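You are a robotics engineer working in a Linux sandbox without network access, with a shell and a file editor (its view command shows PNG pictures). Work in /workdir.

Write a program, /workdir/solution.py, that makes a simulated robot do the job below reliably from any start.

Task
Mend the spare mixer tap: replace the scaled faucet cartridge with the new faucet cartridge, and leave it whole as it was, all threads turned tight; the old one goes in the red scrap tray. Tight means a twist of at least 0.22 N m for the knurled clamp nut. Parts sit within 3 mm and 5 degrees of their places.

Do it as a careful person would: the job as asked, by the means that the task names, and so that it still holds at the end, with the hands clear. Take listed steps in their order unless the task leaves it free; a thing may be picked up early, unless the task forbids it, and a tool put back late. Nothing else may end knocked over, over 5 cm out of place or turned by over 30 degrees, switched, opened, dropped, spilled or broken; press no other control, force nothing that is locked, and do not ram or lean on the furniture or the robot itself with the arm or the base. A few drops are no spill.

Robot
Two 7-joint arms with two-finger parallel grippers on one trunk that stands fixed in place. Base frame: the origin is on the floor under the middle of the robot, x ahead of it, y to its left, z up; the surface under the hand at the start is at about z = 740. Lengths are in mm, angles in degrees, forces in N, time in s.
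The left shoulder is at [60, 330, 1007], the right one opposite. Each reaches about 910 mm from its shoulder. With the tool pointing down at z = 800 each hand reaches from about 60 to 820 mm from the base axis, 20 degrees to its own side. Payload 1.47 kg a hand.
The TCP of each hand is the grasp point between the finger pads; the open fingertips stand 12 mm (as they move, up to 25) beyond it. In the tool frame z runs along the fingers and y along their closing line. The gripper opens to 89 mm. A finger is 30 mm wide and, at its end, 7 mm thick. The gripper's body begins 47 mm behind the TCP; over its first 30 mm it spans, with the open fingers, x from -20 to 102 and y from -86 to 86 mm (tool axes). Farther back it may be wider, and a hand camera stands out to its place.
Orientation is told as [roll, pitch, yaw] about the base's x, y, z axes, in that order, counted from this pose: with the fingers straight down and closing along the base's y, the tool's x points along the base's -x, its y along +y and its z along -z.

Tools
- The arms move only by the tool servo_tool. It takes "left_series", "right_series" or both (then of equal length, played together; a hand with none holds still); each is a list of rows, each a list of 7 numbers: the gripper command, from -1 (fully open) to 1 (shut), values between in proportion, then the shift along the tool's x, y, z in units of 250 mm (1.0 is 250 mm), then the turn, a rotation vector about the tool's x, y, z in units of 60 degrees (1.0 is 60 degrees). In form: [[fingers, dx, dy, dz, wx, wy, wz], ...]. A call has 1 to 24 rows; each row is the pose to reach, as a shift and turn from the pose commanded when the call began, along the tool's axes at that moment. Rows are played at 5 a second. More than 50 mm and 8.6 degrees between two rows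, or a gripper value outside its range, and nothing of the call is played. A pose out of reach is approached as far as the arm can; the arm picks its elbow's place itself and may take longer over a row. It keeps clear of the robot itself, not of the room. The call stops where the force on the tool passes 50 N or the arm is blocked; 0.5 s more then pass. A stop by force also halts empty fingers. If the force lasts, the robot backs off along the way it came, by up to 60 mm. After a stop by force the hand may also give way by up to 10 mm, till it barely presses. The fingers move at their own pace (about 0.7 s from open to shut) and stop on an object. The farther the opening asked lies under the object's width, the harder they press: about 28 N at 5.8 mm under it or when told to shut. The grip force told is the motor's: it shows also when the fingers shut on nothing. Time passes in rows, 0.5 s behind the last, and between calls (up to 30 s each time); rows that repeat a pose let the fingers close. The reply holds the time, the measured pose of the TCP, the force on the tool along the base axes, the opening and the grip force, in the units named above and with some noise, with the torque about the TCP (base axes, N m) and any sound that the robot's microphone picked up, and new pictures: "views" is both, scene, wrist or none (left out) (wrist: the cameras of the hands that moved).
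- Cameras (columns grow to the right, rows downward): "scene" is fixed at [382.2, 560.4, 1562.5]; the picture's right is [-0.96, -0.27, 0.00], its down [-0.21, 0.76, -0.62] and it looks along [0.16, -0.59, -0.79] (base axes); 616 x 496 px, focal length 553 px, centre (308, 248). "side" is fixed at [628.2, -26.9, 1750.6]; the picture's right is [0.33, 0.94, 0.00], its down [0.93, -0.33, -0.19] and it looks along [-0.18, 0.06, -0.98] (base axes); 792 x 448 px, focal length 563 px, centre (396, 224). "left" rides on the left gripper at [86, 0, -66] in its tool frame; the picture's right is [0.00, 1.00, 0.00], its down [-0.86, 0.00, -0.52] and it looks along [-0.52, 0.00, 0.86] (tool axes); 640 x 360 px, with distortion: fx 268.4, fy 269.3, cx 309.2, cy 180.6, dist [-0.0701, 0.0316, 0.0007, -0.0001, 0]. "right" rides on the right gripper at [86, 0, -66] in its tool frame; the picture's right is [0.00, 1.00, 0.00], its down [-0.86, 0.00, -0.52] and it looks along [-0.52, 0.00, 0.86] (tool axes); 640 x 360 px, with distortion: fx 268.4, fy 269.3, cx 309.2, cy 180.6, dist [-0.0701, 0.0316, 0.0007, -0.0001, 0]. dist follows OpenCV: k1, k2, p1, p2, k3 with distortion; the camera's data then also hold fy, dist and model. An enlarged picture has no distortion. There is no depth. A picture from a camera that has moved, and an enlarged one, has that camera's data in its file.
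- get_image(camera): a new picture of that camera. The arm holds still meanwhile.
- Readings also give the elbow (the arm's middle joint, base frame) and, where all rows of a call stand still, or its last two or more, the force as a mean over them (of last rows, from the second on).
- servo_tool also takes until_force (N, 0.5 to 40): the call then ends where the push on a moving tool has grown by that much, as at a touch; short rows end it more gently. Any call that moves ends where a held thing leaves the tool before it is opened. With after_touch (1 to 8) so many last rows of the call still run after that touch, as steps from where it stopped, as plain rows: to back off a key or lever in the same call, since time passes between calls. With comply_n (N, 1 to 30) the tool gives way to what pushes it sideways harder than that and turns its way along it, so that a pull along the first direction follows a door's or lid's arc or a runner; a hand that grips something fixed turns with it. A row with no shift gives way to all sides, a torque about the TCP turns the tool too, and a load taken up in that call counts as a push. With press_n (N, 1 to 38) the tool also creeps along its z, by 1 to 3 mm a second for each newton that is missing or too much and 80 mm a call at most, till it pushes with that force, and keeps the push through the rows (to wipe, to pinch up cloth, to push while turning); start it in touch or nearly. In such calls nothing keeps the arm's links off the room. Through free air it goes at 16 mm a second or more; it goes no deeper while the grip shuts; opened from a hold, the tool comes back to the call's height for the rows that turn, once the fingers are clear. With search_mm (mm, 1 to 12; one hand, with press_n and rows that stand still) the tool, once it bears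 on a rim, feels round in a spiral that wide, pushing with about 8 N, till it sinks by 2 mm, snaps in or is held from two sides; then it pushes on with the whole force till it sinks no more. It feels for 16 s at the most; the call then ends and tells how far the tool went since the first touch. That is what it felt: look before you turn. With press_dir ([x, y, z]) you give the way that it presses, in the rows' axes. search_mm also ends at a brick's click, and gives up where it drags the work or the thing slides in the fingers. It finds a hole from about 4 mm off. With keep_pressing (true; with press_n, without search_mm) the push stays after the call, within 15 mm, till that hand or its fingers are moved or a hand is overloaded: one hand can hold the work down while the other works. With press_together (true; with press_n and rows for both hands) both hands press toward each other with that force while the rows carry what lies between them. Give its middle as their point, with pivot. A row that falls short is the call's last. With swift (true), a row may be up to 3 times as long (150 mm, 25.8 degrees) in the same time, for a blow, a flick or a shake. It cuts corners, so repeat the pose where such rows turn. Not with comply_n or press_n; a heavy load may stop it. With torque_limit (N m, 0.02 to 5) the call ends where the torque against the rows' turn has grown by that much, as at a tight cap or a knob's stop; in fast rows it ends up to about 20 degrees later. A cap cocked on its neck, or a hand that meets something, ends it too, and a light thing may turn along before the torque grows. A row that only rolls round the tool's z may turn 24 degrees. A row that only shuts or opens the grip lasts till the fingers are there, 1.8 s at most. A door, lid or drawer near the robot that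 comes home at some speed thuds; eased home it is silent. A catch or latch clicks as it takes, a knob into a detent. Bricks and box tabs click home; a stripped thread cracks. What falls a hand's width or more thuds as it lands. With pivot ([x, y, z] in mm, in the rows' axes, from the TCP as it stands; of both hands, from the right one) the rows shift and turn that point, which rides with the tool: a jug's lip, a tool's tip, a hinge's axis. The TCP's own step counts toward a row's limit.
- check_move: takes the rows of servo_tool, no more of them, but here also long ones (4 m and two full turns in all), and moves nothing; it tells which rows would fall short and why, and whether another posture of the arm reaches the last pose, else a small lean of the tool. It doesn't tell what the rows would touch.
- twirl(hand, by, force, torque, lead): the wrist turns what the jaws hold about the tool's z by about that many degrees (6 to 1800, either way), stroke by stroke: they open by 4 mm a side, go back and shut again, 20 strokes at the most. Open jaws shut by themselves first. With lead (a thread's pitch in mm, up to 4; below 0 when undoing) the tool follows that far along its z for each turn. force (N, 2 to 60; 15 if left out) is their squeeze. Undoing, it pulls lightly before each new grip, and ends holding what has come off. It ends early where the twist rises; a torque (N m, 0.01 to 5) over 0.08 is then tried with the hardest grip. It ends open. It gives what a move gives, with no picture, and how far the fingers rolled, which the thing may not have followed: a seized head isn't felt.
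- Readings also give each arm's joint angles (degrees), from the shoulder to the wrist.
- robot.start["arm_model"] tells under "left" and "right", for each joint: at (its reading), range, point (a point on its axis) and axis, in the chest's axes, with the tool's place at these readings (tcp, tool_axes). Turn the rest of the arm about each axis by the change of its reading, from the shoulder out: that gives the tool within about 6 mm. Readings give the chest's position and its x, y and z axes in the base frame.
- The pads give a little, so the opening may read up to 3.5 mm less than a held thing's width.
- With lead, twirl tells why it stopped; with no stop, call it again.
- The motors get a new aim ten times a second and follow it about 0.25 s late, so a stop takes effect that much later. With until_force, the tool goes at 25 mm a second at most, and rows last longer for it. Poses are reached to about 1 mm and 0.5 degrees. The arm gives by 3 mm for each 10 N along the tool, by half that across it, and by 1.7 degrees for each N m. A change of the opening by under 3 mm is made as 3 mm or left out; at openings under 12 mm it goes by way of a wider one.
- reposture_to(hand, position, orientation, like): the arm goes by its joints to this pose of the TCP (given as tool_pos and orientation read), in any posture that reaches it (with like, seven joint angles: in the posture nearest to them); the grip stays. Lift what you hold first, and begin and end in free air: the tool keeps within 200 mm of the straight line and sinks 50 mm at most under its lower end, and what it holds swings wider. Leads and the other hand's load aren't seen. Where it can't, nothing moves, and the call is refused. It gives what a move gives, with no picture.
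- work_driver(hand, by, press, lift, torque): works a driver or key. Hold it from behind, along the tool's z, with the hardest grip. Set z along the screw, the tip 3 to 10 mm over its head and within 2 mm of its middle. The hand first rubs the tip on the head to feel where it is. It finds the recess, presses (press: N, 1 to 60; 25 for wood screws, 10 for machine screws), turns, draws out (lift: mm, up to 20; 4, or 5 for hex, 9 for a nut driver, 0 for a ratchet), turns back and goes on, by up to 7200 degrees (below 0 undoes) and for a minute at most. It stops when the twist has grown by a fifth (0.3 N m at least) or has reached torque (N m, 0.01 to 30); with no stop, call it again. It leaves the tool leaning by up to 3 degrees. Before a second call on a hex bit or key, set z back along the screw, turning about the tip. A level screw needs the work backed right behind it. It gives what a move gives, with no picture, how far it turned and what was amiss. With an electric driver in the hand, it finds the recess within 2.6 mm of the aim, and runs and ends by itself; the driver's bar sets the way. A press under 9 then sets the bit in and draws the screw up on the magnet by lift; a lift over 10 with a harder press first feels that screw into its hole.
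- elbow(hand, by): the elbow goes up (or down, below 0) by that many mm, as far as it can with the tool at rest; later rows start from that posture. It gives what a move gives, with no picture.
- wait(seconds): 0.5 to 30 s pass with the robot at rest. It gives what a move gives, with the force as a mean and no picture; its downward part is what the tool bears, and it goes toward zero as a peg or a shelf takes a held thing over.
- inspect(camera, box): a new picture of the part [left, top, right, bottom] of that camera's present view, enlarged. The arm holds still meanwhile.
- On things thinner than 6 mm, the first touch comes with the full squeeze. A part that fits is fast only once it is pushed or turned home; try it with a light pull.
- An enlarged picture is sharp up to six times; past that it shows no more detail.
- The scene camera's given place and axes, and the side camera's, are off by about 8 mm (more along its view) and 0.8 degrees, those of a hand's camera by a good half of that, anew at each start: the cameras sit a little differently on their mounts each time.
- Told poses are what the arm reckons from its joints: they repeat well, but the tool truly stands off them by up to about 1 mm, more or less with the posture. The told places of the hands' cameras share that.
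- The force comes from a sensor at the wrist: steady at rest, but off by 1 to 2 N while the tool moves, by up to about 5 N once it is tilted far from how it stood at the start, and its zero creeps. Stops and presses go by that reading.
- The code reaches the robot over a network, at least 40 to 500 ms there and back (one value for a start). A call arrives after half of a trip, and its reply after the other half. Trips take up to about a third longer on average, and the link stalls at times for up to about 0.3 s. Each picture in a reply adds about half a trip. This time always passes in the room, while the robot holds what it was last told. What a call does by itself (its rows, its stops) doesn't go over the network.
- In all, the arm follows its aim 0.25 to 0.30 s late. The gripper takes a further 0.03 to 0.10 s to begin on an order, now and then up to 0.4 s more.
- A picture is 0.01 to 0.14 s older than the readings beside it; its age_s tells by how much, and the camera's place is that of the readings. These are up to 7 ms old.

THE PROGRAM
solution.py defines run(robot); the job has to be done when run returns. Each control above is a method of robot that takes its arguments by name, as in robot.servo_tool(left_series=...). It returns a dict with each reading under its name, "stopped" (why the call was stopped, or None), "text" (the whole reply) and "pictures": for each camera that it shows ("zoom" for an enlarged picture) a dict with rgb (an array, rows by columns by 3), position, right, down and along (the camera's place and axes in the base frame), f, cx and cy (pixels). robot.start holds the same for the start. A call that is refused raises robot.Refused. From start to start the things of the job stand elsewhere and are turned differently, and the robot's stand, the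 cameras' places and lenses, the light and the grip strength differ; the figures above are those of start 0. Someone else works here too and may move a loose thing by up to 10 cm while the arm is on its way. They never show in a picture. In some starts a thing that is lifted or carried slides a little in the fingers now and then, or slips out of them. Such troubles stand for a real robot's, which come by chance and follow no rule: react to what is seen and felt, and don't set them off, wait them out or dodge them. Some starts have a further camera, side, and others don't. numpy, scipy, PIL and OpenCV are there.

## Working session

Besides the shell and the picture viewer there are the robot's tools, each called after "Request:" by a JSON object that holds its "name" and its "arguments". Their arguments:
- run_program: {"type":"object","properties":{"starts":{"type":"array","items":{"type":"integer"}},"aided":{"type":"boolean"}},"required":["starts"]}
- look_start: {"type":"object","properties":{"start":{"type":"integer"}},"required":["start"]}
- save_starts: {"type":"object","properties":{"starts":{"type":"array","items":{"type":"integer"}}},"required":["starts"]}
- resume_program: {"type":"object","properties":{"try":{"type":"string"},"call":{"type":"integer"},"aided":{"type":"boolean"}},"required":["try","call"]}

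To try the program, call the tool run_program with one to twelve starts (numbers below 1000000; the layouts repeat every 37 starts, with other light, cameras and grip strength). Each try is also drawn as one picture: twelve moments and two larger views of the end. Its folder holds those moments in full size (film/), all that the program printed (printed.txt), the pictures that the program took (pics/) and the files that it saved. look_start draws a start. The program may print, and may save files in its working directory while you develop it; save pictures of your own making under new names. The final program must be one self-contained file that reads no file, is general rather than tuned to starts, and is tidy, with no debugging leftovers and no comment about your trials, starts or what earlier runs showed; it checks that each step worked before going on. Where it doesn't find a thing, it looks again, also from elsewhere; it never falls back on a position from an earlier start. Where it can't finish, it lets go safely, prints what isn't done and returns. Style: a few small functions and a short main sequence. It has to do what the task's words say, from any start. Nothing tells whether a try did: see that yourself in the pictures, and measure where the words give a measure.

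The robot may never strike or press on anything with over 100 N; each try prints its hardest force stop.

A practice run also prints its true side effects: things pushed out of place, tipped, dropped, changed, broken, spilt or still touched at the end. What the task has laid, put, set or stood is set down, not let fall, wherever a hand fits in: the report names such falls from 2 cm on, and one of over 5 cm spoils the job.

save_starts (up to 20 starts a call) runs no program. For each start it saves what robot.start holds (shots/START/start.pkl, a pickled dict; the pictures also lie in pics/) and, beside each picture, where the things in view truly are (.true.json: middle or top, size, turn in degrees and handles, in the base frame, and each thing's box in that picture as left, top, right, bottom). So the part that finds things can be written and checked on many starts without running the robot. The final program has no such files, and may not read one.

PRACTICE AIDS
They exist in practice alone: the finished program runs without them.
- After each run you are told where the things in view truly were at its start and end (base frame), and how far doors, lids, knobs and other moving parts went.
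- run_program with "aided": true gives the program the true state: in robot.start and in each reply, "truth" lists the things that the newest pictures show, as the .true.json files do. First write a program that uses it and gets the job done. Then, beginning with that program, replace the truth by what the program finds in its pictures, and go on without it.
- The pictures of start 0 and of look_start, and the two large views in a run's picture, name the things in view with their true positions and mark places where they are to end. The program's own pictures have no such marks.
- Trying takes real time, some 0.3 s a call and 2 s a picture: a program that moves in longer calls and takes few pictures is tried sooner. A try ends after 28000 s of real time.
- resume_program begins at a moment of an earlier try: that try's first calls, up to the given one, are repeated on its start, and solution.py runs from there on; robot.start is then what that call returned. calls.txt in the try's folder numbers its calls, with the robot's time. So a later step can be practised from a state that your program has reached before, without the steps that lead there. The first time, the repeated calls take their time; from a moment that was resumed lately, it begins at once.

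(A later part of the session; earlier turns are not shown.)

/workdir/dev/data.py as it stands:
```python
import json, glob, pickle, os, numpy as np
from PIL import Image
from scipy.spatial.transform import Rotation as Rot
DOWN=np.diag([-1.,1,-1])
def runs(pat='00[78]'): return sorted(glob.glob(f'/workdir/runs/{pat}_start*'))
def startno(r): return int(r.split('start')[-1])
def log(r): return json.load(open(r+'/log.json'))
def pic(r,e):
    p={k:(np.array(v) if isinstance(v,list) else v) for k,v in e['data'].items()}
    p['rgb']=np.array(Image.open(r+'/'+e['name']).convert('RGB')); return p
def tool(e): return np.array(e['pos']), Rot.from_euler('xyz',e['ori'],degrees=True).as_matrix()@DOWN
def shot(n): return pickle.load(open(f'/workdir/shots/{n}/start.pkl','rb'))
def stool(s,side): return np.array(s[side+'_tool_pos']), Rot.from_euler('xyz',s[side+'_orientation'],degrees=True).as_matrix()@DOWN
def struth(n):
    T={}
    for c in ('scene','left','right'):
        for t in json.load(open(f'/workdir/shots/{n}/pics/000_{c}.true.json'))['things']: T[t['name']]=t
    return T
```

```bash
cd /workdir && sed -n 420,800p final.py
```

```text
            if abs(push) > 2:
                self.play([[0, 0.25 * push, 0, 0, 0, 0]] * 2)

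    def let_go(self):
        self.load = None
        self.open_for(self.width)

    def back_off(self, by):
        self.play([[0, 0, by * share, 0, 0, 0] for share in (0.5, 1)])

    def laying(self, at, floor):
        """The pose in which the load is set down at a place: the way to lie that is nearest to how it is held."""
        up = max((turn(0, *rest)[2] for rest in RESTS[self.load]), key=lambda up: up @ self.grasp.axes[:, 2])
        return resting(self.load, at, floor, self.over(at).axes @ axes_of(self.grasp.axes[:, 0], up).T)

    def press(self, force, rows=10, **options):
        return self.play([[0] * 6] * rows, press_n=force, **options)

    def stroke(self, by, rise=0.0, pace=23.5, **options):
        """Roll about the hand's own axis, anticlockwise from above."""
        count = max(1, int(np.ceil(abs(by) / pace)))
        return self.play(np.outer(np.arange(1, count + 1) / count, [0, 0, rise, 0, 0, by]), **options)

    def feel(self, at, force=4):
        """Creep to a place, unless something is in the way. Tells whether it was."""
        way = self.pose.local(at)
        count = int(np.clip(np.ceil(norm(way) / 4), 1, 24))
        return bool(self.play(np.outer(np.arange(1, count + 1) / count, [*way, 0, 0, 0]), until_force=force))

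    def move(self, target, within=1.2):
        """Go straight to a pose. The wrist turns the way that keeps it in its range."""
        for _ in range(5):
            here = self.pose
            way, tip = target.at - here.at, target.lean - here.lean
            swing = self.wrist(target) - self.wrist(here) + self.bearing(target.at) - self.bearing(here.at)
            angle = norm(tip) + abs(swing)
            if norm(way) < within and np.hypot(norm(tip), swing) < 0.7 * within:
                return
            count = int(1.5 * max(norm(way) / 48, angle / 8.2)) + 1
            steps, rows = np.linspace(0, 1, min(count, 23) + 1)[1:], []
            for share in (3 * steps ** 2 - 2 * steps ** 3) * min(1, 23 / count):
                axes = Rotation.from_rotvec(here.lean + share * tip, degrees=True).as_matrix() @ turn(here.yaw + share * swing)
                rows.append([*share * way @ here.axes, *Rotation.from_matrix(here.axes.T @ axes).as_rotvec(degrees=True)])
            if self.play(rows + rows[-1:]):
                raise Miss('the hand met something')
        if norm(target.at - self.pose.at) > within + 3:
            self.cramped = True
            raise Miss('the arm fell short')

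    def unfold(self, toward):
        """Bring the arm, high over the bench, into the posture with the upper arm leaning forward, if it finds a way."""
        bearing = -self.sign * np.clip(-self.sign * self.bearing(toward), -10, 45)
        x, y = self.shoulder + 560 * turn(bearing)[:2, 0]
        self.cramped = False
        with contextlib.suppress(self.robot.Refused):
            self.read(self.robot.reposture_to(hand=self.side, position=[x, y, 1050], orientation=[0, 0, bearing + 30 * self.sign],
                                              like=[-self.sign * bearing, 20, 0, 80, 0, 80, -150]))

    def rise(self):
        """Get clear of the bench and of the other hand, with the fingers pointing down."""
        if self.pose.upright < 0.5:
            self.move(self.pose.then(level((0, 0), 130, 0)), 10)
            self.move(self.over(self.pose.at), 6)
        elif self.pose.upright < 0.98:
            self.back_off(50)
        top = self.over(self.pose.at, self.pose.yaw)
        if self.pose.at[2] < top.at[2] - 6:
            self.move(top, 6)

    def park(self):
        home = level((300, 420 * self.sign), 1020, 180 + 45 * self.sign)
        if apart(self.pose.at, home.at) > 30:
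            self.rise()
            self.move(home, 15)

    def travel(self, target, within=1.2):
        """Go to a pose: up, across and down, with the other hand out of the way."""
        self.other.park()
        top = self.over(target.at, target.yaw)
        swing = self.wrist(top) - self.wrist(self.pose)
        if apart(self.pose.at, top.at) > 10 or abs(swing) > 20 or self.cramped or self.pose.upright < 0.5:
            self.rise()
            if self.cramped or (self.joints[1] < 0 and apart(top.at, self.shoulder) > 500):
                self.unfold(top.at)
            swing = self.wrist(top) - self.wrist(self.pose)
            if abs(swing) > 45:
                self.stroke(swing)
            self.move(top, 6)
        self.move(target, within)


# --------------------------------------------------------------------------------------------- the bench

class Bench:
    """The two hands, and what is known of the things before them."""

    def __init__(self, robot):
        self.hands = right, left = Hand(robot, 'right'), Hand(robot, 'left')
        right.other, left.other = left, right
        self.worker, self.eye = None, right                 # the hand that works at the tap, and the one that looks
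        self.poses = {}                                     # of the things that stand loose
        self.on_tap = {'lever', 'dome', 'nut', 'old'}
        self.fallen = set()                                 # the parts that were lost, and may lie any way up
        self.needed, self.best = dict(FOUND), 0             # a search in vain lowers the score needed to the best it saw
        self.attempts = []                                  # from where a part that is hemmed in has been tried
        self.failures = 0                                   # of the step at hand
        self.seated = {}                                    # for each seat, the height felt before the tap was stripped

    def covers(self, name, at, margin=0, piece=0):
        outline, local = SHAPES[name][piece][1][:, :2], self.poses[name].local([at[0], at[1], MAT])[:2]
        return bool((local > outline.min(0) - margin).all() and (local < outline.max(0) + margin).all())

    def floor(self, name, at):
        """The height at which a thing would lie at a place, or None where it is not sought."""
        if name != 'mat' and not self.covers('mat', at, 25):
            return None
        ledges = (('tap', 0, 20), ('tap', 1, 33), ('tray', 0, 4)) * (name in PARTS)
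        return MAT + max((rise for other, piece, rise in ledges if self.covers(other, at, 0, piece)), default=0)

    def screen(self, view, name):
        """Blank out of a view what could be taken for a part: the table, glare on the base and tray, and the other things.
        On the base, khaki has to be greener than the wood."""
        mat, base, tray = (view.mask(self.poses[ground].place(SHAPES[ground][0][1] * size))
                           for ground, size in (('mat', 0.97), ('tap', 1), ('tray', 1)))
        view.seen *= mat & ~((base | tray) & view.glaring)
        view.maps['khaki'][base] = np.clip((0.43 * view.warmth - view.redness) / 0.02, -1, view.maps['khaki'])[base]
        grounds = ('mat', 'red', 'wood') + ('plate',) * (name not in ('lever', 'dome'))
        for other, pose in self.poses.items():
            for colour, piece in pieces_of(other, pose):
                if other != name and colour not in grounds:
                    view.hide(piece)

    def spot(self, views, name):
        """Find a thing in some views: where it was, or else anywhere. Tells whether it shows."""
        for view in views:
            if name in PARTS:
                self.screen(view, name)
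        pose, score = best_of(refine(view, name, self.poses[name]) for view in views if name in self.poses)
        if score < FOUND[name] + 0.1 or name in self.fallen:
            rests = RESTS[name] if name in self.fallen else RESTS[name][:1]
            yaw = pose.yaw if pose else 0
            other, rival = best_of(search(view, name, lambda at: self.floor(name, at), rests, yaw) for view in views)
            if rival > score + 0.08 * (score > FOUND[name]):
                pose, score = other, rival
        self.best = max(self.best, score)
        if score < self.needed[name]:
            return False
        self.poses[name] = pose
        return True

    def look(self, name, at):
        """Look for a thing from over a place, or from as near to it as a hand gets."""
        if name == 'tap' and self.worker:
            self.eye = self.worker
        elif apart(at, self.eye.shoulder) > max(REACH + 10, apart(at, self.eye.other.shoulder)):
            self.eye = self.eye.other
        hand = self.eye
        way = np.subtract(at[:2], hand.shoulder)
        hand.travel(hand.over(hand.shoulder + way * min(1, REACH / norm(way))), 6)
        return self.spot([hand.view()], name)

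    def locate(self, name):
        """Find a thing and see it from above. If it is not at its last place, look from all over the bench."""
        last = self.poses[name].at if name in self.poses else self.eye.pose.at
        places = sorted(box((460, 640), range(-400, 401, 200), [0]), key=lambda at: apart(at, last))
        if name in PARTS and name not in self.poses:
            self.fallen.add(name)
        self.best = 0
        for at in [last] + places:
            for _ in range(4):
                if not self.look(name, at):
                    break
                if apart(self.poses[name].at, at) < 30:
                    self.on_tap.discard(name)
                    return self.poses[name]
                at = self.poses[name].at
        if name in PARTS:
            self.poses.pop(name, None)
            self.on_tap |= self.fallen & {name}
        self.needed[name] = FOUND[name] * np.clip(0.65 * self.best / FOUND[name], 0.42, 1)
        raise Miss(f'cannot see the {name}')

    def verify(self, view, name, within):
        """Find a part in a view from close by. It has to be about where it was."""
        self.screen(view, name)
        pose, score = refine(view, name, self.poses[name])
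        if score < 0.25 * self.needed[name] / FOUND[name] or apart(pose.at, self.poses[name].at) > within:
            raise Miss('it is not where it was')
        self.poses[name] = pose
        return pose

    def room(self, points, but=None):
        """The least distance from points to the things that rise above the lowest, and to the leaflet behind the mat."""
        least = (self.poses['mat'].at[0] + 170 + 0.55 * (points[:, 2] - 740) - points[:, 0]).min()
        for name, pose in [*self.poses.items(), *((name, self.seat(name)) for name in self.on_tap)]:
            frame = level(pose.at, 0, pose.yaw)
            local = frame.local(points)
            for colour, piece in pieces_of(name, pose):
                low, high = frame.local(piece).min(0), frame.local(piece).max(0)
                if name != but and colour not in ('mat', 'stack') and high[2] > points[:, 2].min():
                    outside = np.maximum((low - local) * [1, 1, 0], local - high)
                    within_rim = (-outside[:, :2].max(1) - 4) * (name == 'tray')
                    least = min(least, np.maximum(norm(outside.clip(0), axis=1), within_rim).min())
        return least

    def elbow_room(self, hand, name, pose, gap):
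        """The room that a hand has at a pose by a part; none if it cannot get there. The fingers need less than the body."""
        body, tips = pose.place(GRIPPER_BODY), pose.place(np.vstack(fingers(gap)))
        return min(self.room(body, name), self.room(tips, name) + 3) if hand.reaches(pose) else 0

    def free_spot(self, hand, users):
        """A pose on the mat for a hand's load: clear of all else, in reach of its users, and near the tap.
        The little ground that both hands reach is kept for passing things between them."""
        name, choices = hand.load, []
        for x, y, _ in box(range(-110, 111, 20), range(-320, 321, 20), [0]):
            pose = hand.laying(self.poses['mat'].place([x, y, 0]), MAT)
            at = pose.at
            if all(user.can_take(name, pose) for user in users) and apart(at, hand.pose.at) > 90:
                room = min(self.room(np.vstack([pose.place(points_of(name)), pose.at + rings((50, 5), (25, 5))])),
                           self.elbow_room(hand, name, pose.then(hand.grasp), hand.width + PLAY), 120 - abs(x), 35)
                shared = apart(at, hand.other.shoulder) < REACH + 40
                if room > 5:
                    choices.append((pose, room - 0.03 * apart(at, self.poses['tap'].at) - 0.07 * abs(x + 10) - 18 * shared))
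        if not choices:
            raise Stuck('there is no free place on the mat')
        return best_of(choices)[0]

    def seat(self, name):
        """A part's pose on the tap. A cartridge's key lug points away from the spout."""
        return self.poses['tap'].then(level((0, 0), PARTS[name].seat, 180 * (name in ('old', 'new'))))


# ------------------------------------------------------------------------------------- handling the parts

def grip(bench, hand, name, grasp, quarter):
    """Shut on a part. A first grip and a quarter turn to a second one bring its axis onto the hand's."""
    hand.shut(name)
    if quarter:
        hand.let_go()
        hand.stroke(quarter)
        hand.shut(name)
    hand.grasp = grasp.then(level((0, 0), 0, quarter))
    bench.poses.pop(name, None)
    bench.attempts, bench.needed[name] = [], FOUND[name]


def find_lug(bench, hand):
    """Turn the hand over the new cartridge till its key lug shows, and take the cartridge's yaw from that."""
    for by in (0, 100, 200, 300):
        pose = bench.poses['new']
        high = hand.over(pose.at)
        eye = level(pose.at, min(pose.at[2] + 160, high.at[2]), high.yaw + by * hand.sign)
        if bench.elbow_room(hand, 'new', eye, hand.gap) < 10:
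            eye = hand.over(pose.at, eye.yaw)
        hand.travel(eye, 6)
        view = hand.view()
        pose = refine(view, 'new', pose)[0]
        turned = [pose._replace(axes=turn(eye.yaw + off)) for off in range(-60, 61)]
        pose, score = best_of((pose, view.match([('white', pose.place(LUG))], 2)) for pose in turned)
        if score > 0.42:
            bench.poses['new'] = pose
            return
    raise Miss('cannot see the key lug')


def grasps(name, pose):
    """The poses of a hand on a part as it lies, and the width between the jaws. A fallen part is taken by its foot."""
    part = PARTS[name]
    if pose.upright > 0.8:
        return [level((0, 0), part.grip, by) for by in part.turns], part.width
    if pose.upright < -0.8:
        tips, (x, y, _), turns = pose.place(part.foot * UP), pose.axes[:, 1], part.turns
    else:
        tips, (x, y, _), turns = pose.place((part.foot - 15) * UP) - 9 * UP, pose.axes[:, 2], (0, 180)
    width, yaw = np.ptp(SHAPES[name][0][1][:, 0]), np.degrees(np.arctan2(y, x))
    return [leaning(tips, yaw + by, 0, width).seen_from(pose) for by in turns], width


def hinders(grasp):
    """Whether a hand has its camera over its load's top, in the other hand's way."""
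    return grasp.axes[2, 0] > 0.8


def turned_over(bench, hand, view, name):
    """Tell whether a part that lies flat is the other way up than it looked, and put its pose right.
    The lever has a red dot on top, and fingertips sink into an upturned nut or dome."""
    pose, part, start = bench.poses[name], PARTS[name], hand.pose
    if name in ('old', 'new') or abs(pose.upright) < 0.8:
        return False
    middle = pose.place(middle_of(name))
    floor = bench.floor(name, middle) or MAT
    if name == 'lever':
        dots = cv2.morphologyEx(view.redness, cv2.MORPH_TOPHAT, np.ones((13, 13)))
        right_way = dots[view.mask(pose.place(rings((32, part.height * (pose.upright > 0)))))].max() > 0.45
    else:
        hand.jaws(0)
        right_way = hand.feel([*middle[:2], floor + part.height + fingertip(0) - 8])
        hand.move(start, 3)
    if right_way == (pose.upright > 0):
        return False
    bench.poses[name] = resting(name, middle, floor, turn(pose.yaw + 180, *RESTS[name][not right_way]))
    return True


def pushes_along(bench, hand, name, way):
    """The poses from which the shut fingers can move a part one way, each with its merit.
    They push it from behind, the lower the surer; or, failing that, they drag it by its top."""
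    pose = bench.poses[name]
    points, core = pose.place(points_of(name)), pose.place(SHAPES[name][0][1]).mean(0)
    in_lane = points[abs(np.cross(points - core, way)[:, 2]) < 25]
    behind, bottom, top = core + way * (min((in_lane - core) @ way) - 22), points[:, 2].min(), points[:, 2].max()
    places = [(behind, MAT + height, False) for height in (6, 26, 39)] + [(core, max(top, MAT + 26), True)]
    for (at, height, drags), yaw, lean in itertools.product(places, range(0, 360, 30), (0, 20)):
        if drags or bottom < height + lean / 4 < top - 5:
            start = leaning(np.array([at[0], at[1], height]), yaw, lean, 0)
            room = min(bench.elbow_room(hand, name, start.moved(by * way), 0) for by in (0, 35, 70))
            tried = sum(norm(start.at - earlier) < 18 for earlier in bench.attempts)
            if room > 4:
                yield (start, way, drags), min(room, 15) - 0.25 * lean - (40 if drags else 0.7 * (height - bottom)) - 25 * tried


def push_clear(bench, hand, name):
    """Push a part toward open ground on the mat. Tells whether there was a way to do it."""
    pose, pushes = bench.poses[name], []
    choices, width = grasps(name, pose)
    for way in rings((1, 0)):
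        end = pose.moved(55 * way)
        gain = min(20, max(bench.elbow_room(hand, name, end.then(grasp), width + PLAY) for grasp in choices))
        gain += sum(min(10, bench.room(pose.place(points_of(name)) + by * way, name)) for by in (10, 30, 55))
        gain += 0.1 * (apart(end.at, bench.poses['tap'].at) - abs(end.at[0] - bench.poses['mat'].at[0]))
        if bench.covers('mat', end.at, -30):
            pushes += [(push, gain + merit) for push, merit in pushes_along(bench, hand, name, way)]
    if not pushes:
        return False
    start, way, drags = best_of(pushes)[0]
    bench.attempts.append(start.at)
    bench.fallen.add(name)
    hand.jaws(0)
    hand.travel(start.moved(45 * UP), 3)
    hand.feel(start.at - 15 * drags * UP, 5)
    if drags:
        hand.press(4, 3)
        hand.play(np.outer(np.arange(1, 15) * 5, [*way @ hand.pose.axes, 0, 0, 0]), press_n=4)
    else:
        hand.feel(hand.pose.at + 70 * way, 8)
        hand.feel(hand.pose.at - 8 * way, 8)
    return True


def choose_grasp(bench, hand, name):
    """Gives the best grasp on a loose part, a quarter turn that is free there, and whether the part lies in the open.
    One that is hemmed in is tried with a leaning hand and pushed, by turns."""
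    pose = bench.poses[name]
    choices, width = grasps(name, pose)

    def room(grasp, by=0):
        return bench.elbow_room(hand, name, pose.then(grasp).moved(0, by), width + PLAY)

    def swing(grasp, by=0):
        return hand.wrist(pose.then(grasp).moved(0, by)) - hand.wrist(hand.pose)
    grasp = max(choices, key=lambda grasp: min(room(grasp), 20) - 0.02 * abs(swing(grasp)) - 12 * hinders(grasp))
    if room(grasp) > 4 and (name not in bench.fallen or bench.room(pose.place(points_of(name)), name) > 3):
        quarters = (q for q in (90, -90) if len(choices) > 2 and abs(swing(grasp, q) - swing(grasp)) < 100
                    and min(room(grasp, q / 2), room(grasp, q)) > 8)
        return grasp, next(quarters, 0), True
    choices = [leaning(straight.place(-fingertip(width) * UP), straight.yaw, lean, width).seen_from(pose)
               for straight in map(pose.then, choices) for lean in (0, 20, -20)]
    grasp = max(choices, key=lambda grasp: min(room(grasp), 15) + 5 * pose.then(grasp).upright)
    if (room(grasp) < 1 or len(bench.attempts) % 2) and push_clear(bench, hand, name):
        raise Miss('it had to be pushed clear')
    if room(grasp) < 1:
        raise Miss('there is no room to take it')
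    bench.attempts.append(pose.then(grasp).at)
    return grasp, 0, False


def pick_up(bench, hand, name, checked=False):
    """Take a loose part, looking at it again on the way down. Tells whether it is held squarely."""
    if name == 'new' and bench.poses[name].upright > 0.8:
        find_lug(bench, hand)
    pose = bench.poses[name]
```

```bash
cd /workdir && sed -n 800,1130p final.py
```

```text
    pose = bench.poses[name]
    grasp, quarter, square = choose_grasp(bench, hand, name)
    width = grasps(name, pose)[1]
    hand.open_for(width)
    hand.travel(pose.then(grasp).moved(45 * UP), 3)
    view = hand.view()
    target = bench.verify(view, name, 15).then(grasp)
    if name in bench.fallen and square and not checked and turned_over(bench, hand, view, name):
        return pick_up(bench, hand, name, True)
    hand.open_for(width)
    hand.move(target.moved(45 * UP), 2)
    if hand.feel(target.at, 5) and hand.pose.at[2] > target.at[2] + 3:
        raise Miss('the fingers met something')
    if bench.failures % 3 < 2:      # now and then the look from above has to do, as a shiny part may mirror other colours
        hand.move(bench.verify(hand.view(), name, 6).then(grasp))
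    grip(bench, hand, name, grasp, quarter)
    return square


def put_down(bench, hand, pose):
    """Set a hand's load down by feel. One that touches early hangs askew, and a light push turns it flat."""
    name, target, bench.eye = hand.load, pose.then(hand.grasp), hand
    hand.travel(target.moved(min(70, hand.over(target.at).at[2] - target.at[2]) * UP), 3)
    if not hand.feel(target.at - 15 * UP):
        raise Miss('there is nothing under it')
    if hand.pose.at[2] > target.at[2] + 20:
        hand.feel(target.at + 5 * UP, 10)
        bench.fallen.add(name)
    hand.let_go()
    bench.poses[name] = pose
    bench.locate(name)


def hand_over(bench, giver):
    """Turn a part that is held the wrong way so that its top faces the other hand, which takes it from there."""
    name, taker, held = giver.load, giver.other, giver.grasp
    ahead, side, top = turn(0, 5).T * [[1], [taker.sign], [1]]
    axes = axes_of(top, side) @ axes_of(held.axes[:, 0 if held.upright < -0.8 else 2], UP).T
    pose = Pose(np.array([np.clip(bench.poses['mat'].at[0] - 40, 460, 505), 0, 1060]), axes)
    target = Pose(pose.place(PARTS[name].grip * UP), axes_of(ahead, side))
    giver.rise()
    giver.unfold(pose.at)
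    giver.move(pose.then(held))
    taker.open_for(PARTS[name].width)
    taker.move(target.moved(220 * side), 6)
    taker.move(target.moved(50 * side))
    if taker.feel(target.at, 5) and norm(taker.pose.at - target.at) > 16:
        raise Miss('the other hand met something')
    taker.shut(name)
    taker.grasp = target.seen_from(pose)
    giver.let_go()
    giver.back_off(60)


def hover(bench):
    """Bring the worker over the tap. Where the fingers felt its axis is kept, unless the picture shows it moved."""
    felt = bench.poses['tap'].at
    if apart(bench.locate('tap').at, felt) < 5:
        bench.poses['tap'] = bench.poses['tap']._replace(at=felt)


def feel_top(bench, name):
    """Touch a part on the tap with the fingertips. Gives how far it stands over its seat."""
    hand, part = bench.worker, PARTS[name]
    hover(bench)
    seat = bench.seat(name)
    top = seat.place((part.height + fingertip(part.tips)) * UP)
    along_spout = [hand.over(top, seat.yaw + by) for by in (0, 180)]
    hand.jaws(part.tips)
    hand.travel(min(along_spout, key=lambda pose: abs(hand.wrist(pose) + 120 * hand.sign)))
    seated = top + bench.seated.get(part.seat, -1) * UP
    hand.feel(seated - 7 * UP)
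    if hand.pose.at[2] < seated[2] - 2.2:
        bench.on_tap.discard(name)
        raise Miss('it is not on the tap')
    return hand.pose.at[2] - top[2]


def regrip(bench, wrist):
    """Let the nut go, turn the wrist to an angle and take the nut again."""
    hand = bench.worker
    height = hand.pose.at[2]
    hand.let_go()
    hand.stroke(wrist - hand.wrist(hand.pose))
    hand.move(level(bench.poses['tap'].at, height, hand.pose.yaw))
    hand.shut('nut')


def unscrew(bench, risen):
    """Undo the nut stroke by stroke, till it follows a light pull. At the thread's end it may catch and turn the tap."""
    hand, lead = bench.worker, PITCH * STROKE / 360
    for _ in range(9):
        near_end, start = risen > PARTS['nut'].proud - 1.2, hand.pose.at
        if near_end:
            if not hand.feel(start + 10 * UP, 8):
                return
            hand.feel(start, 8)
        regrip(bench, -STROKE / 2)
        hand.stroke(STROKE, lead, torque_limit=0.5 if near_end else 2)
        risen += lead
    hand.let_go()
    raise Miss('it does not come undone')


def take_off(bench, name):
    """Take the topmost part off the tap."""
    hand, part = bench.worker, PARTS[name]
    height = feel_top(bench, name)
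    seated = bench.seated.setdefault(part.seat, height)
    hand.back_off(4)
    hand.open_for(part.width)
    seat = bench.seat(name).moved(height * UP)
    if hand.feel(seat.place(part.grip * UP), 5) and hand.pose.at[2] > seat.at[2] + part.grip + 3:
        raise Miss('the fingers met something')
    quarter = 0 if name == 'lever' else -90 * np.sign(hand.wrist(hand.pose))
    grip(bench, hand, name, level((0, 0), part.grip, hand.pose.yaw - seat.yaw), quarter)
    if quarter:
        bench.poses['tap'].at[:2] = hand.pose.at[:2]
    if name == 'nut':
        unscrew(bench, height - seated)
    start = hand.pose.at
    if hand.feel(start + min(40, CLEAR - start[2]) * UP, 25) or hand.force[2] < -5:
        hand.feel(start, 25)
        hand.let_go()
        raise Miss('it does not come off')
    bench.on_tap.discard(name)


def set_on(bench, name):
    """Lower the worker's load onto its seat. Where it meets a rim, feel for the way in. Then let go."""
    hand, part, seat = bench.worker, PARTS[name], bench.seat(name)
    if name == 'nut' or (name == 'dome' and not hand.reaches(seat.then(hand.grasp))):
        seat = level(seat.at, seat.at[2], hand.over(seat.at).yaw - hand.grasp.yaw)
    target = seat.then(hand.grasp)
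    hand.travel(hand.over(target.at, target.yaw))
    hand.heard = ''
    if not hand.feel(target.at - 10 * UP):
        raise Miss('the tap is not there')
    if hand.pose.at[2] > target.at[2] + part.proud + 3:
        hand.press(8, 5)
    rim, caught = target.at[2] + part.perch - 4, name in ('nut', 'dome')
    for _ in range(2):
        height = hand.pose.at[2]
        if height > rim:
            caught |= 'held from two sides' in hand.press(8, 3, search_mm=6)
        if hand.pose.at[2] > height - 3:
            break
    if hand.pose.at[2] > rim + 15 * caught:
        raise Miss('it does not go on')
    hand.let_go()
    bench.on_tap.add(name)


def tighten(hand):
    """Turn on by small steps while the twist on the resting wrist grows. Tells whether it is enough."""
    for step in range(16):
        hand.play([[0, 0, 0, 0, 0, -2.5]] * 4)
        if hand.twist > TIGHT or (step > 2 and hand.twist < 0.08) or hand.wrist(hand.pose) < -165:
            break
    return hand.twist > 0.75 * TIGHT


def screw_on(bench, height):
    """Run the nut down stroke by stroke, slowly on the last half turn, and tighten it."""
    hand, turned = bench.worker, 0
    hand.back_off(10)
    hand.jaws(0)        # on the square stem: this turns the cartridge to the middle of its play
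    hand.open_for(PARTS['nut'].width)
    hand.feel(bench.seat('nut').place((height + PARTS['nut'].grip) * UP), 5)
    thread = 360 * PARTS['nut'].proud / PITCH
    for _ in range(16):
        if not hand.load or hand.wrist(hand.pose) < 10 - STROKE / 2:
            regrip(bench, STROKE / 2)
        start = hand.wrist(hand.pose)
        by = start + STROKE / 2
        if not turned:
            stopped = hand.stroke(-by, press_n=4, torque_limit=0.5)
        elif turned + by < thread - 120:
            stopped = hand.stroke(-by, -PITCH * by / 360, torque_limit=0.5)
        else:
            stopped = hand.stroke(-min(by, 150), -PITCH * min(by, 150) / 360, 6.5, torque_limit=0.15)
        if stopped and tighten(hand):
            return hand.let_go()
        turned += start - hand.wrist(hand.pose)
    hand.let_go()
    raise Miss('it does not get tight')


def press_home(hand):
    """Push a part down with the fingertips till it is heard to snap in."""
    for force in (26, 34):
        hand.press(force)
        hand.back_off(force)
        if 'snap' in hand.heard:
            return
    raise Miss('it does not snap in')


def lay_aside(bench, name, users):
    """See that a part lies on the mat, if it is on the tap or in a hand."""
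    if name in bench.on_tap:
        take_off(bench, name)
    for hand in bench.hands:
        if hand.load == name:
            put_down(bench, hand, bench.free_spot(hand, {hand, *users}))


def fetch(bench, hand, name):
    """Get a loose part into a hand, the right way up. The other hand helps where it lies out of reach or the wrong way."""
    for _ in range(5):
        bench.eye = hand
        bench.locate(name)
        finder = bench.eye
        square = pick_up(bench, finder, name)
        right_way = finder.grasp.upright > 0.8 or name == 'old'
        if square and right_way and finder is hand:
            return
        if square and not right_way and not hinders(finder.grasp):
            hand_over(bench, finder)
        lay_aside(bench, name, [hand])
    raise Miss('cannot get hold of it')


# ------------------------------------------------------------------------------------------------- steps

def survey(bench, name):
    """Find a thing in the first pictures, or look round for it."""
    if bench.failures or not bench.spot([hand.first_view for hand in bench.hands], name):
        bench.locate(name)


def approach(bench, name):
    """Choose the hand that works at the tap: the right one, unless that is at the end of its reach."""
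    bench.eye = min(bench.hands, key=lambda hand: max(apart(bench.poses[name].at, hand.shoulder), REACH - 25))
    bench.locate(name)
    bench.worker = bench.eye


def remove(bench, name):
    """Take a part off the tap, and see it lie on the mat."""
    lay_aside(bench, name, [])
    if name not in bench.poses:
        bench.locate(name)


def scrap(bench, name):
    """Take a part off the tap, and see it lie in the tray."""
    hand = min(bench.hands, key=lambda hand: apart(bench.poses['tray'].at, hand.shoulder))
    if apart(bench.poses['tray'].at, bench.worker.shoulder) < REACH:
        hand = bench.worker
    if name in bench.on_tap:
        take_off(bench, name)
    if hand.load != name:
        lay_aside(bench, name, [hand])
        if bench.failures and bench.covers('tray', bench.locate(name).place(middle_of(name))):
            return
        fetch(bench, hand, name)
    bench.eye = hand
    put_down(bench, hand, hand.laying(bench.locate('tray').at, MAT + 4))
    if not bench.covers('tray', bench.poses[name].at):
        raise Miss('it is not in the tray')


def fit(bench, name):
    """Put a part on the tap, screw or press it home, and feel that it is as low as the one taken off."""
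    hand, part = bench.worker, PARTS[name]
    seated = bench.seated[part.seat]
    if name not in bench.on_tap or bench.failures % 2 == 0:
        lay_aside(bench, name, [hand])
        if bench.failures and name in bench.poses:
            hover(bench)
        fetch(bench, hand, name)
        set_on(bench, name)
    height = feel_top(bench, name)
    if name != 'new' and height < seated + part.proud + 4:
        if name == 'nut':
            screw_on(bench, height)
        else:
            press_home(hand)
        height = feel_top(bench, name)
    if abs(height - seated) > 2.2:
        raise Miss('it is not down on its seat')


def persist(bench, step, name):
    """Try a step till it works."""
    bench.failures = 0
    while bench.failures < TRIES:
        try:
            return step(bench, name)
        except Miss as miss:
            bench.failures += 1
            print(f'{step.__name__} {name}: {miss}')
    raise Stuck(f'{TRIES} tries have failed')


def withdraw(bench):
    """Set down whatever is held, and take the hands away."""
    for hand in sorted(bench.hands, key=lambda hand: not hand.load):
        try:
            if hand.load:
                put_down(bench, hand, bench.free_spot(hand, [hand]))
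            hand.park()
        except (Miss, Stuck, hand.robot.Refused) as trouble:
            print(f'the {hand.side} hand could not withdraw: {trouble}')


def run(robot):
    bench = Bench(robot)
    steps = [(survey, 'mat'), (survey, 'tap'), (survey, 'tray'), (survey, 'new'), (approach, 'tap'),
             (remove, 'lever'), (remove, 'dome'), (remove, 'nut'), (scrap, 'old'),
             (fit, 'new'), (fit, 'nut'), (fit, 'dome'), (fit, 'lever')]
    try:
        while steps:
            persist(bench, *steps[0])
            steps.pop(0)
        print('The tap is mended.')
    except Exception as trouble:    # whatever it is, the hands still have to let go and withdraw
        print(f'Stopped: {trouble}. Not done:', ', '.join(f'{step.__name__} {name}' for step, name in steps))
    withdraw(bench)
```

```bash
cd /workdir && cat dev/v.py && cat dev/v19.py && cat dev/wrap.py && cat dev/near.py && ls runs | tr '\n' ' '
```

```text
"""helpers for runs >= 010"""
import sys; sys.path.insert(0,'/workdir'); sys.path.insert(0,'/workdir/dev')
from u import *
import final, functools
class R:
    def __init__(s,n): s.start=shot(n)
@functools.lru_cache(None)
def hand(n,side): return Hand(R(n),side)
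def view(r,e,load=None):
    h=hand(startno(r),e['side']); h.pose=hpose(tool(e)); h.gap=e['gap']; h.load=None
    v=h.view({'pictures':{e['side']:pic(r,e)}}); return v
def poses(r,e):
    T=e['truth']; st=struth(startno(r)); d=np.array(st['faucet dome']['centre'][:2])
    P={'mat':level(d-[60,0],MAT,0),'tap':level(d,MAT,180),'tray':level(d+[10,290],MAT,0)}
    for k in PARTS:
        if k in T and T[k][0][2]<800: P[k]=true_pose(k,T[k])
    return P
def bench(r,e):
    b=Bench.__new__(Bench); b.poses=poses(r,e); b.fallen=set(PARTS); b.on_tap=set(); b.needed=dict(FOUND); b.best=0; b.attempts=[]; return b
def warm(v): return cv2.applyColorMap(np.clip((v.warmth+.6)/2.4*255,0,255).astype(np.uint8),cv2.COLORMAP_TURBO)[...,::-1]
from v import *
L=[('018_start5',21),('018_start5',55),('018_start6',19),('018_start3',36),('018_start6',40),('018_start1',30),('018_start2',21),('018_start2',77),('018_start12',47),('018_start17',58),('018_start9',25),('018_start9',58)]
T=[]
for r,i in L:
    e=log(r)[i]; v=view(r,e); P=poses(r,e); pcs=pieces_of('tap',P['tap'])[:1]
    a=overlay(v,pcs,300,draw=False)
    w0=v.warmth.copy(); b=overlay(v,pcs,300,warm=True,draw=False)
    v.warmth=(v.redness-0.43*w0)*8+.6; c=overlay(v,pcs,300,warm=True,draw=False)
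    T+=[a,b,c]
sheet(T,6)


# ======================================================================= development logging (not in the final file)
import json as _json, inspect as _inspect, traceback as _tb
from PIL import Image as _Image
_SHORT = {'spare faucet lever': 'lever', 'faucet dome': 'dome', 'knurled clamp nut': 'nut', 'scaled faucet cartridge': 'old',
          'new faucet cartridge': 'new', 'spare mixer tap': 'tap', 'scrap': 'tray'}
_TRUE, _PICS, _NOW = {}, [], [0.0]
_F, _LIMIT = [None], 1100
def _log(*a):
    print(f'[{_NOW[0]:.1f}]', *a, file=_F[0], flush=True)
def _r(v, n=1): return ' '.join(f'{x:.{n}f}' for x in np.ravel(v))
def _where():
    names = [f.function for f in _inspect.stack(0)[2:] if not f.function.startswith(('_', '<'))]
    return '/'.join(reversed([n for n in names if n not in ('play', 'persist', 'run', 'call')][:4]))
class _Robot:
    def __init__(s, robot):
        s.robot, s.start, s.Refused, s.n = robot, robot.start, robot.Refused, 0
        s.note(robot.start); s.last = robot.start
    def note(s, r):
        new = ''
        for t in r.get('truth') or []:
            n = _SHORT.get(t['name'])
            if n:
                v = (t.get('centre') or t['top'], t['yaw'], t.get('tilt', 0))
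                if n not in _TRUE or np.abs(np.subtract(v[0], _TRUE[n][0])).max() > .4 or abs(v[1] - _TRUE[n][1]) > 1 or abs(v[2] - _TRUE[n][2]) > 1:
                    new += f' {n}:{_r(v[0])} y{v[1]:.0f} t{v[2]:.0f}'; _TRUE[n] = v
        return new
    def __getattr__(s, name):
        def call(**kw):
            where = _where(); s.n += 1
            if _NOW[0] > _LIMIT: raise TimeoutError('development time limit')
            try: r = getattr(s.robot, name)(**kw)
            except s.Refused as e:
                _log(where, name, 'REFUSED', e); raise
            if name == 'get_image':
                new = s.note(r); k = kw['camera']; p = r['pictures'][k]; f = f'p{len(_PICS):03d}.png'; _Image.fromarray(p['rgb']).save(f); l = s.last
                _log(f'#{s.n}', where, k[0], f, '|', new)
                _PICS.append(dict(name=f, tag=where, side=k, pos=list(l[k + '_tool_pos']), ori=list(l[k + '_orientation']), gap=l[k + '_finger_gap'], truth=dict(_TRUE), time=l['time'],
                                  data={q: (v.tolist() if isinstance(v, np.ndarray) else v) for q, v in p.items() if q != 'rgb'}))
                _json.dump(_PICS, open('log.json', 'w'))
                return r
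            if 'time' not in r:
                _log(where, name, r.get('text')); return r
            s.last = r
            _NOW[0] = r['time']; new = s.note(r)
            sides = [k for k in ('left', 'right') if k + '_series' in kw or kw.get('hand') == k or kw.get('camera') == k]
            ex = [l[:130] for l in r['text'].split('\n') if l and not l.startswith(('left_', 'right_', 'chest', 'time')) and 'joints allow' not in l]
            opts = ' '.join(f'{k}={v}' for k, v in kw.items() if not k.endswith('_series') and k not in ('camera', 'hand', 'position', 'orientation', 'like'))
            for k in sides:
                g = lambda q: r[k + '_' + q]
                _log(f'#{s.n}', where, k[0], len(kw.get(k + '_series', [])), opts, f'P {_r(g("tool_pos"))} O {_r(g("orientation"))} F {_r(g("force"))} M {_r(g("moment"), 2)} gap {g("finger_gap")} gf {g("gripper_force")} J {_r(g("joint angles"), 0)} |', new, *(ex if name != 'get_image' else []))
            return r
        return call
def _trace(f, show):
    def _g(*a, **k):
        out = f(*a, **k); _log('  >', f.__name__, show(a, out)); return out
    _g.__name__ = f.__name__
    return _g
def _pose(p): return 'None' if p is None else f'{_r(p.at)} yaw {p.yaw:.1f} up {_r(p.axes[2], 2)}'
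refine_ = refine
Bench.spot = _trace(Bench.spot, lambda a, o: f'{a[2]} {o} p{len(_PICS) - 1} ' + (f'{_pose(a[0].poses[a[2]])} s{max(v.match(pieces_of(a[2], a[0].poses[a[2]])) for v in a[1]):.2f}' if a[2] in a[0].poses else ''))
Bench.verify = _trace(Bench.verify, lambda a, o: f'{a[2]} p{len(_PICS) - 1} {_pose(o)}')
feel_top = _trace(feel_top, lambda a, o: f'{a[1]} {o:.1f} seated {a[0].seated} axis {_pose(a[0].poses["tap"])}')
turned_over = _trace(turned_over, lambda a, o: f'{a[3]} {o} {_pose(a[0].poses[a[3]])}')
choose_grasp = _trace(choose_grasp, lambda a, o: f'{a[2]} square {o[2]} q {o[1]} hand {_pose(a[0].poses[a[2]].then(o[0]))}')
push_clear = _trace(push_clear, lambda a, o: f'{a[2]} {o}')
find_lug = _trace(find_lug, lambda a, o: _pose(a[0].poses['new']))
_run, _print = run, print
def print(*a, **k):
    _print(*a, **k)
    if 'file' not in k and _F[0]: _log('PRINT', *a)
def run(robot):
    _F[0] = open('trace.txt', 'w')
    try: _run(_Robot(robot))
    except Exception:
        _log(_tb.format_exc()); _print(_tb.format_exc()[-600:])
    _print('time', _NOW[0])


# ---- development experiment: drop parts round the tap's base and recover them
_LIMIT = 760
def _take(bench, name):
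    bench.eye = bench.worker
    if not any(hand.load == name for hand in bench.hands):
        bench.locate(name); pick_up(bench, bench.eye, name)
def _recover(bench, name):
    if name not in bench.on_tap: _take(bench, name)
    lay_aside(bench, name, [bench.worker])
def _run(robot):
    global TRIES
    bench = Bench(robot); TRIES = 6
    seed = int(abs(robot.start['left_tool_pos'][0] * 10 + robot.start['right_tool_pos'][1] * 1000)) + _SEED
    rng = np.random.default_rng(seed)
    names = [['lever'], ['lever', 'dome'], ['lever', 'dome', 'nut'], ['lever', 'dome', 'nut'], ['lever', 'new']][seed % 5]
    for step in [(survey, 'mat'), (survey, 'tap'), (survey, 'tray'), (survey, 'new'), (approach, 'tap')] + [(remove, n) for n in names if n != 'new']:
        persist(bench, *step)
    names = names[::-1]
    while names and _NOW[0] < _LIMIT - 90:
        name = names.pop(0)
        try:
            persist(bench, _take, name)
            hand = next(hand for hand in bench.hands if hand.load)
            for _ in range(500):
                at = bench.poses['tap'].at + [rng.uniform(-105, 25), rng.choice([-1, 1]) * rng.uniform(45, 110), 0]
                pose = level(at, rng.uniform(835, 900), rng.uniform(0, 360))
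                if apart(at, hand.shoulder) < REACH and bench.elbow_room(hand, name, pose, hand.width + PLAY) > 8 and \
                        bench.room(pose.place(hand.grasp.local(points_of(name))), name) > 6: break
            else: pose = hand.over(bench.poses['tap'].at + [-60, 70 * hand.sign, 0])
            try:
                hand.travel(pose, 4); hand.load = None; hand.jaws(hand.width + 12); hand.let_go()
            except Miss as miss: print('CARRY', miss)
            print('DROPPED', name); bench.fallen.add(name)
            persist(bench, _recover, name)
            print('RECOVERED', name); names.append(name)
        except Stuck as stuck:
            print('FAILED', name, stuck); bench.attempts = []
            if name not in bench.poses: bench.on_tap.discard(name)
            for hand in bench.hands:
                if hand.load: return
_SEED = 0
002_start0 003_start0 004_start0 005_start0 006_start0 007_start13 007_start3 007_start5 007_start6 008_start1 008_start10 008_start11 008_start12 008_start14 008_start18 008_start2 008_start4 008_start6 008_start7 008_start8 008_start9 009_start0 009_start1 009_start13 009_start18 009_start6 009_start7 010_start0 010_start1 010_start13 010_start18 010_start6 010_start7 011_start0 011_start1 011_start10 011_start12 011_start13 011_start14 011_start15 011_start16 011_start17 011_start19 011_start3 011_start7 012_start11 012_start12 012_start14 012_start15 012_start19 012_start2 012_start4 012_start5 012_start6 012_start7 012_start8 012_start9 013_start0 013_start1 013_start13 013_start15 013_start17 013_start2 013_start3 013_start4 013_start5 013_start6 013_start7 013_start9 014_start20 014_start21 014_start22 014_start23 014_start24 014_start25 014_start26 014_start27 014_start28 014_start29 014_start30 014_start31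 015_start0 015_start1 015_start13 015_start15 015_start17 015_start2 015_start3 015_start4 015_start5 015_start6 015_start7 015_start9 016_start0 016_start1 016_start13 016_start15 016_start17 016_start2 016_start3 016_start4 016_start5 016_start6 016_start7 016_start9 017_start119 017_start158 017_start196 017_start234 017_start273 017_start312 017_start351 017_start389 017_start420 017_start450 017_start504 017_start76 018_start0 018_start1 018_start12 018_start13 018_start17 018_start2 018_start3 018_start4 018_start5 018_start6 018_start8 018_start9 
```

```bash
cd /workdir && cat dev/ev.py
```

```text
"""compact events of a run, relative to the tap"""
import sys,re; sys.path.insert(0,'/workdir/dev')
from data import *
run=sys.argv[1]; t0=float(sys.argv[2]) if len(sys.argv)>2 else 0; t1=float(sys.argv[3]) if len(sys.argv)>3 else 1e9
n=int(run.split('start')[1]); tap=np.array([*struth(n%37)['faucet dome']['centre'][:2],748])
rel=lambda m,i=1:'(%d,%d,%d)'%tuple(np.round(np.array([float(m[i+k]) for k in range(3)])-tap))
out=[]; falses=0
for l in open(f'/workdir/runs/{run}/trace.txt'):
    m=re.match(r'\[([\d.]+)\]',l)
    if not m or not t0<=float(m[1])<=t1: continue
    t=m[1].split('.')[0]
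    if 'PRINT' in l: print(t,' '.join(out)); out=[]; print('   ==',l.split('PRINT')[1].strip()); continue
    for q in re.finditer(r' (lever|dome|nut|old|new):(\S+) (\S+) (\S+) y(\S+) t(\S+)',l):
        if float(q[4])<850:
            s=f'T:{q[1]}{rel(q,2)}y{q[5]}t{q[6]}'
            if out and out[-1].startswith('T:'+q[1]): out[-1]=s
            else: out.append(s)
    q=re.search(r'> (spot|verify) (lever|dome|nut|old|new) (True |False )?p(\d+) (?:(\S+) (\S+) (\S+) yaw (\S+) up (\S+) (\S+) (\S+)(?: s(\S+))?)?',l)
    if q:
        if q[3]=='False ': out.append('x')
        else: out.append(f'{q[1][0]}{q[4]}{rel(q,5)}y{float(q[8]):.0f}u{float(q[11]):.1f}'+(f's{q[12]}' if q[12] else ''))
    q=re.search(r'> choose_grasp (\w+) square (\w+) q (\S+) hand (\S+) (\S+) (\S+) yaw (\S+) up (\S+)',l)
    if q: out.append(f'G{q[2][0]}{rel(q,4)}y{float(q[7]):.0f}l{-np.degrees(np.arcsin(float(q[8]))):.0f}')
    q=re.search(r'(push_clear|pick_up)/(feel|press|push_clear) .* P (\S+) (\S+) (\S+) O',l)
    if q: out.append(('P' if 'push' in l else 'F')+rel(q,3)+('!' if 'stopped' in l else ''))
    if '> turned_over' in l and 'True' in l: out.append('FLIP')
print(' '.join(out))
```

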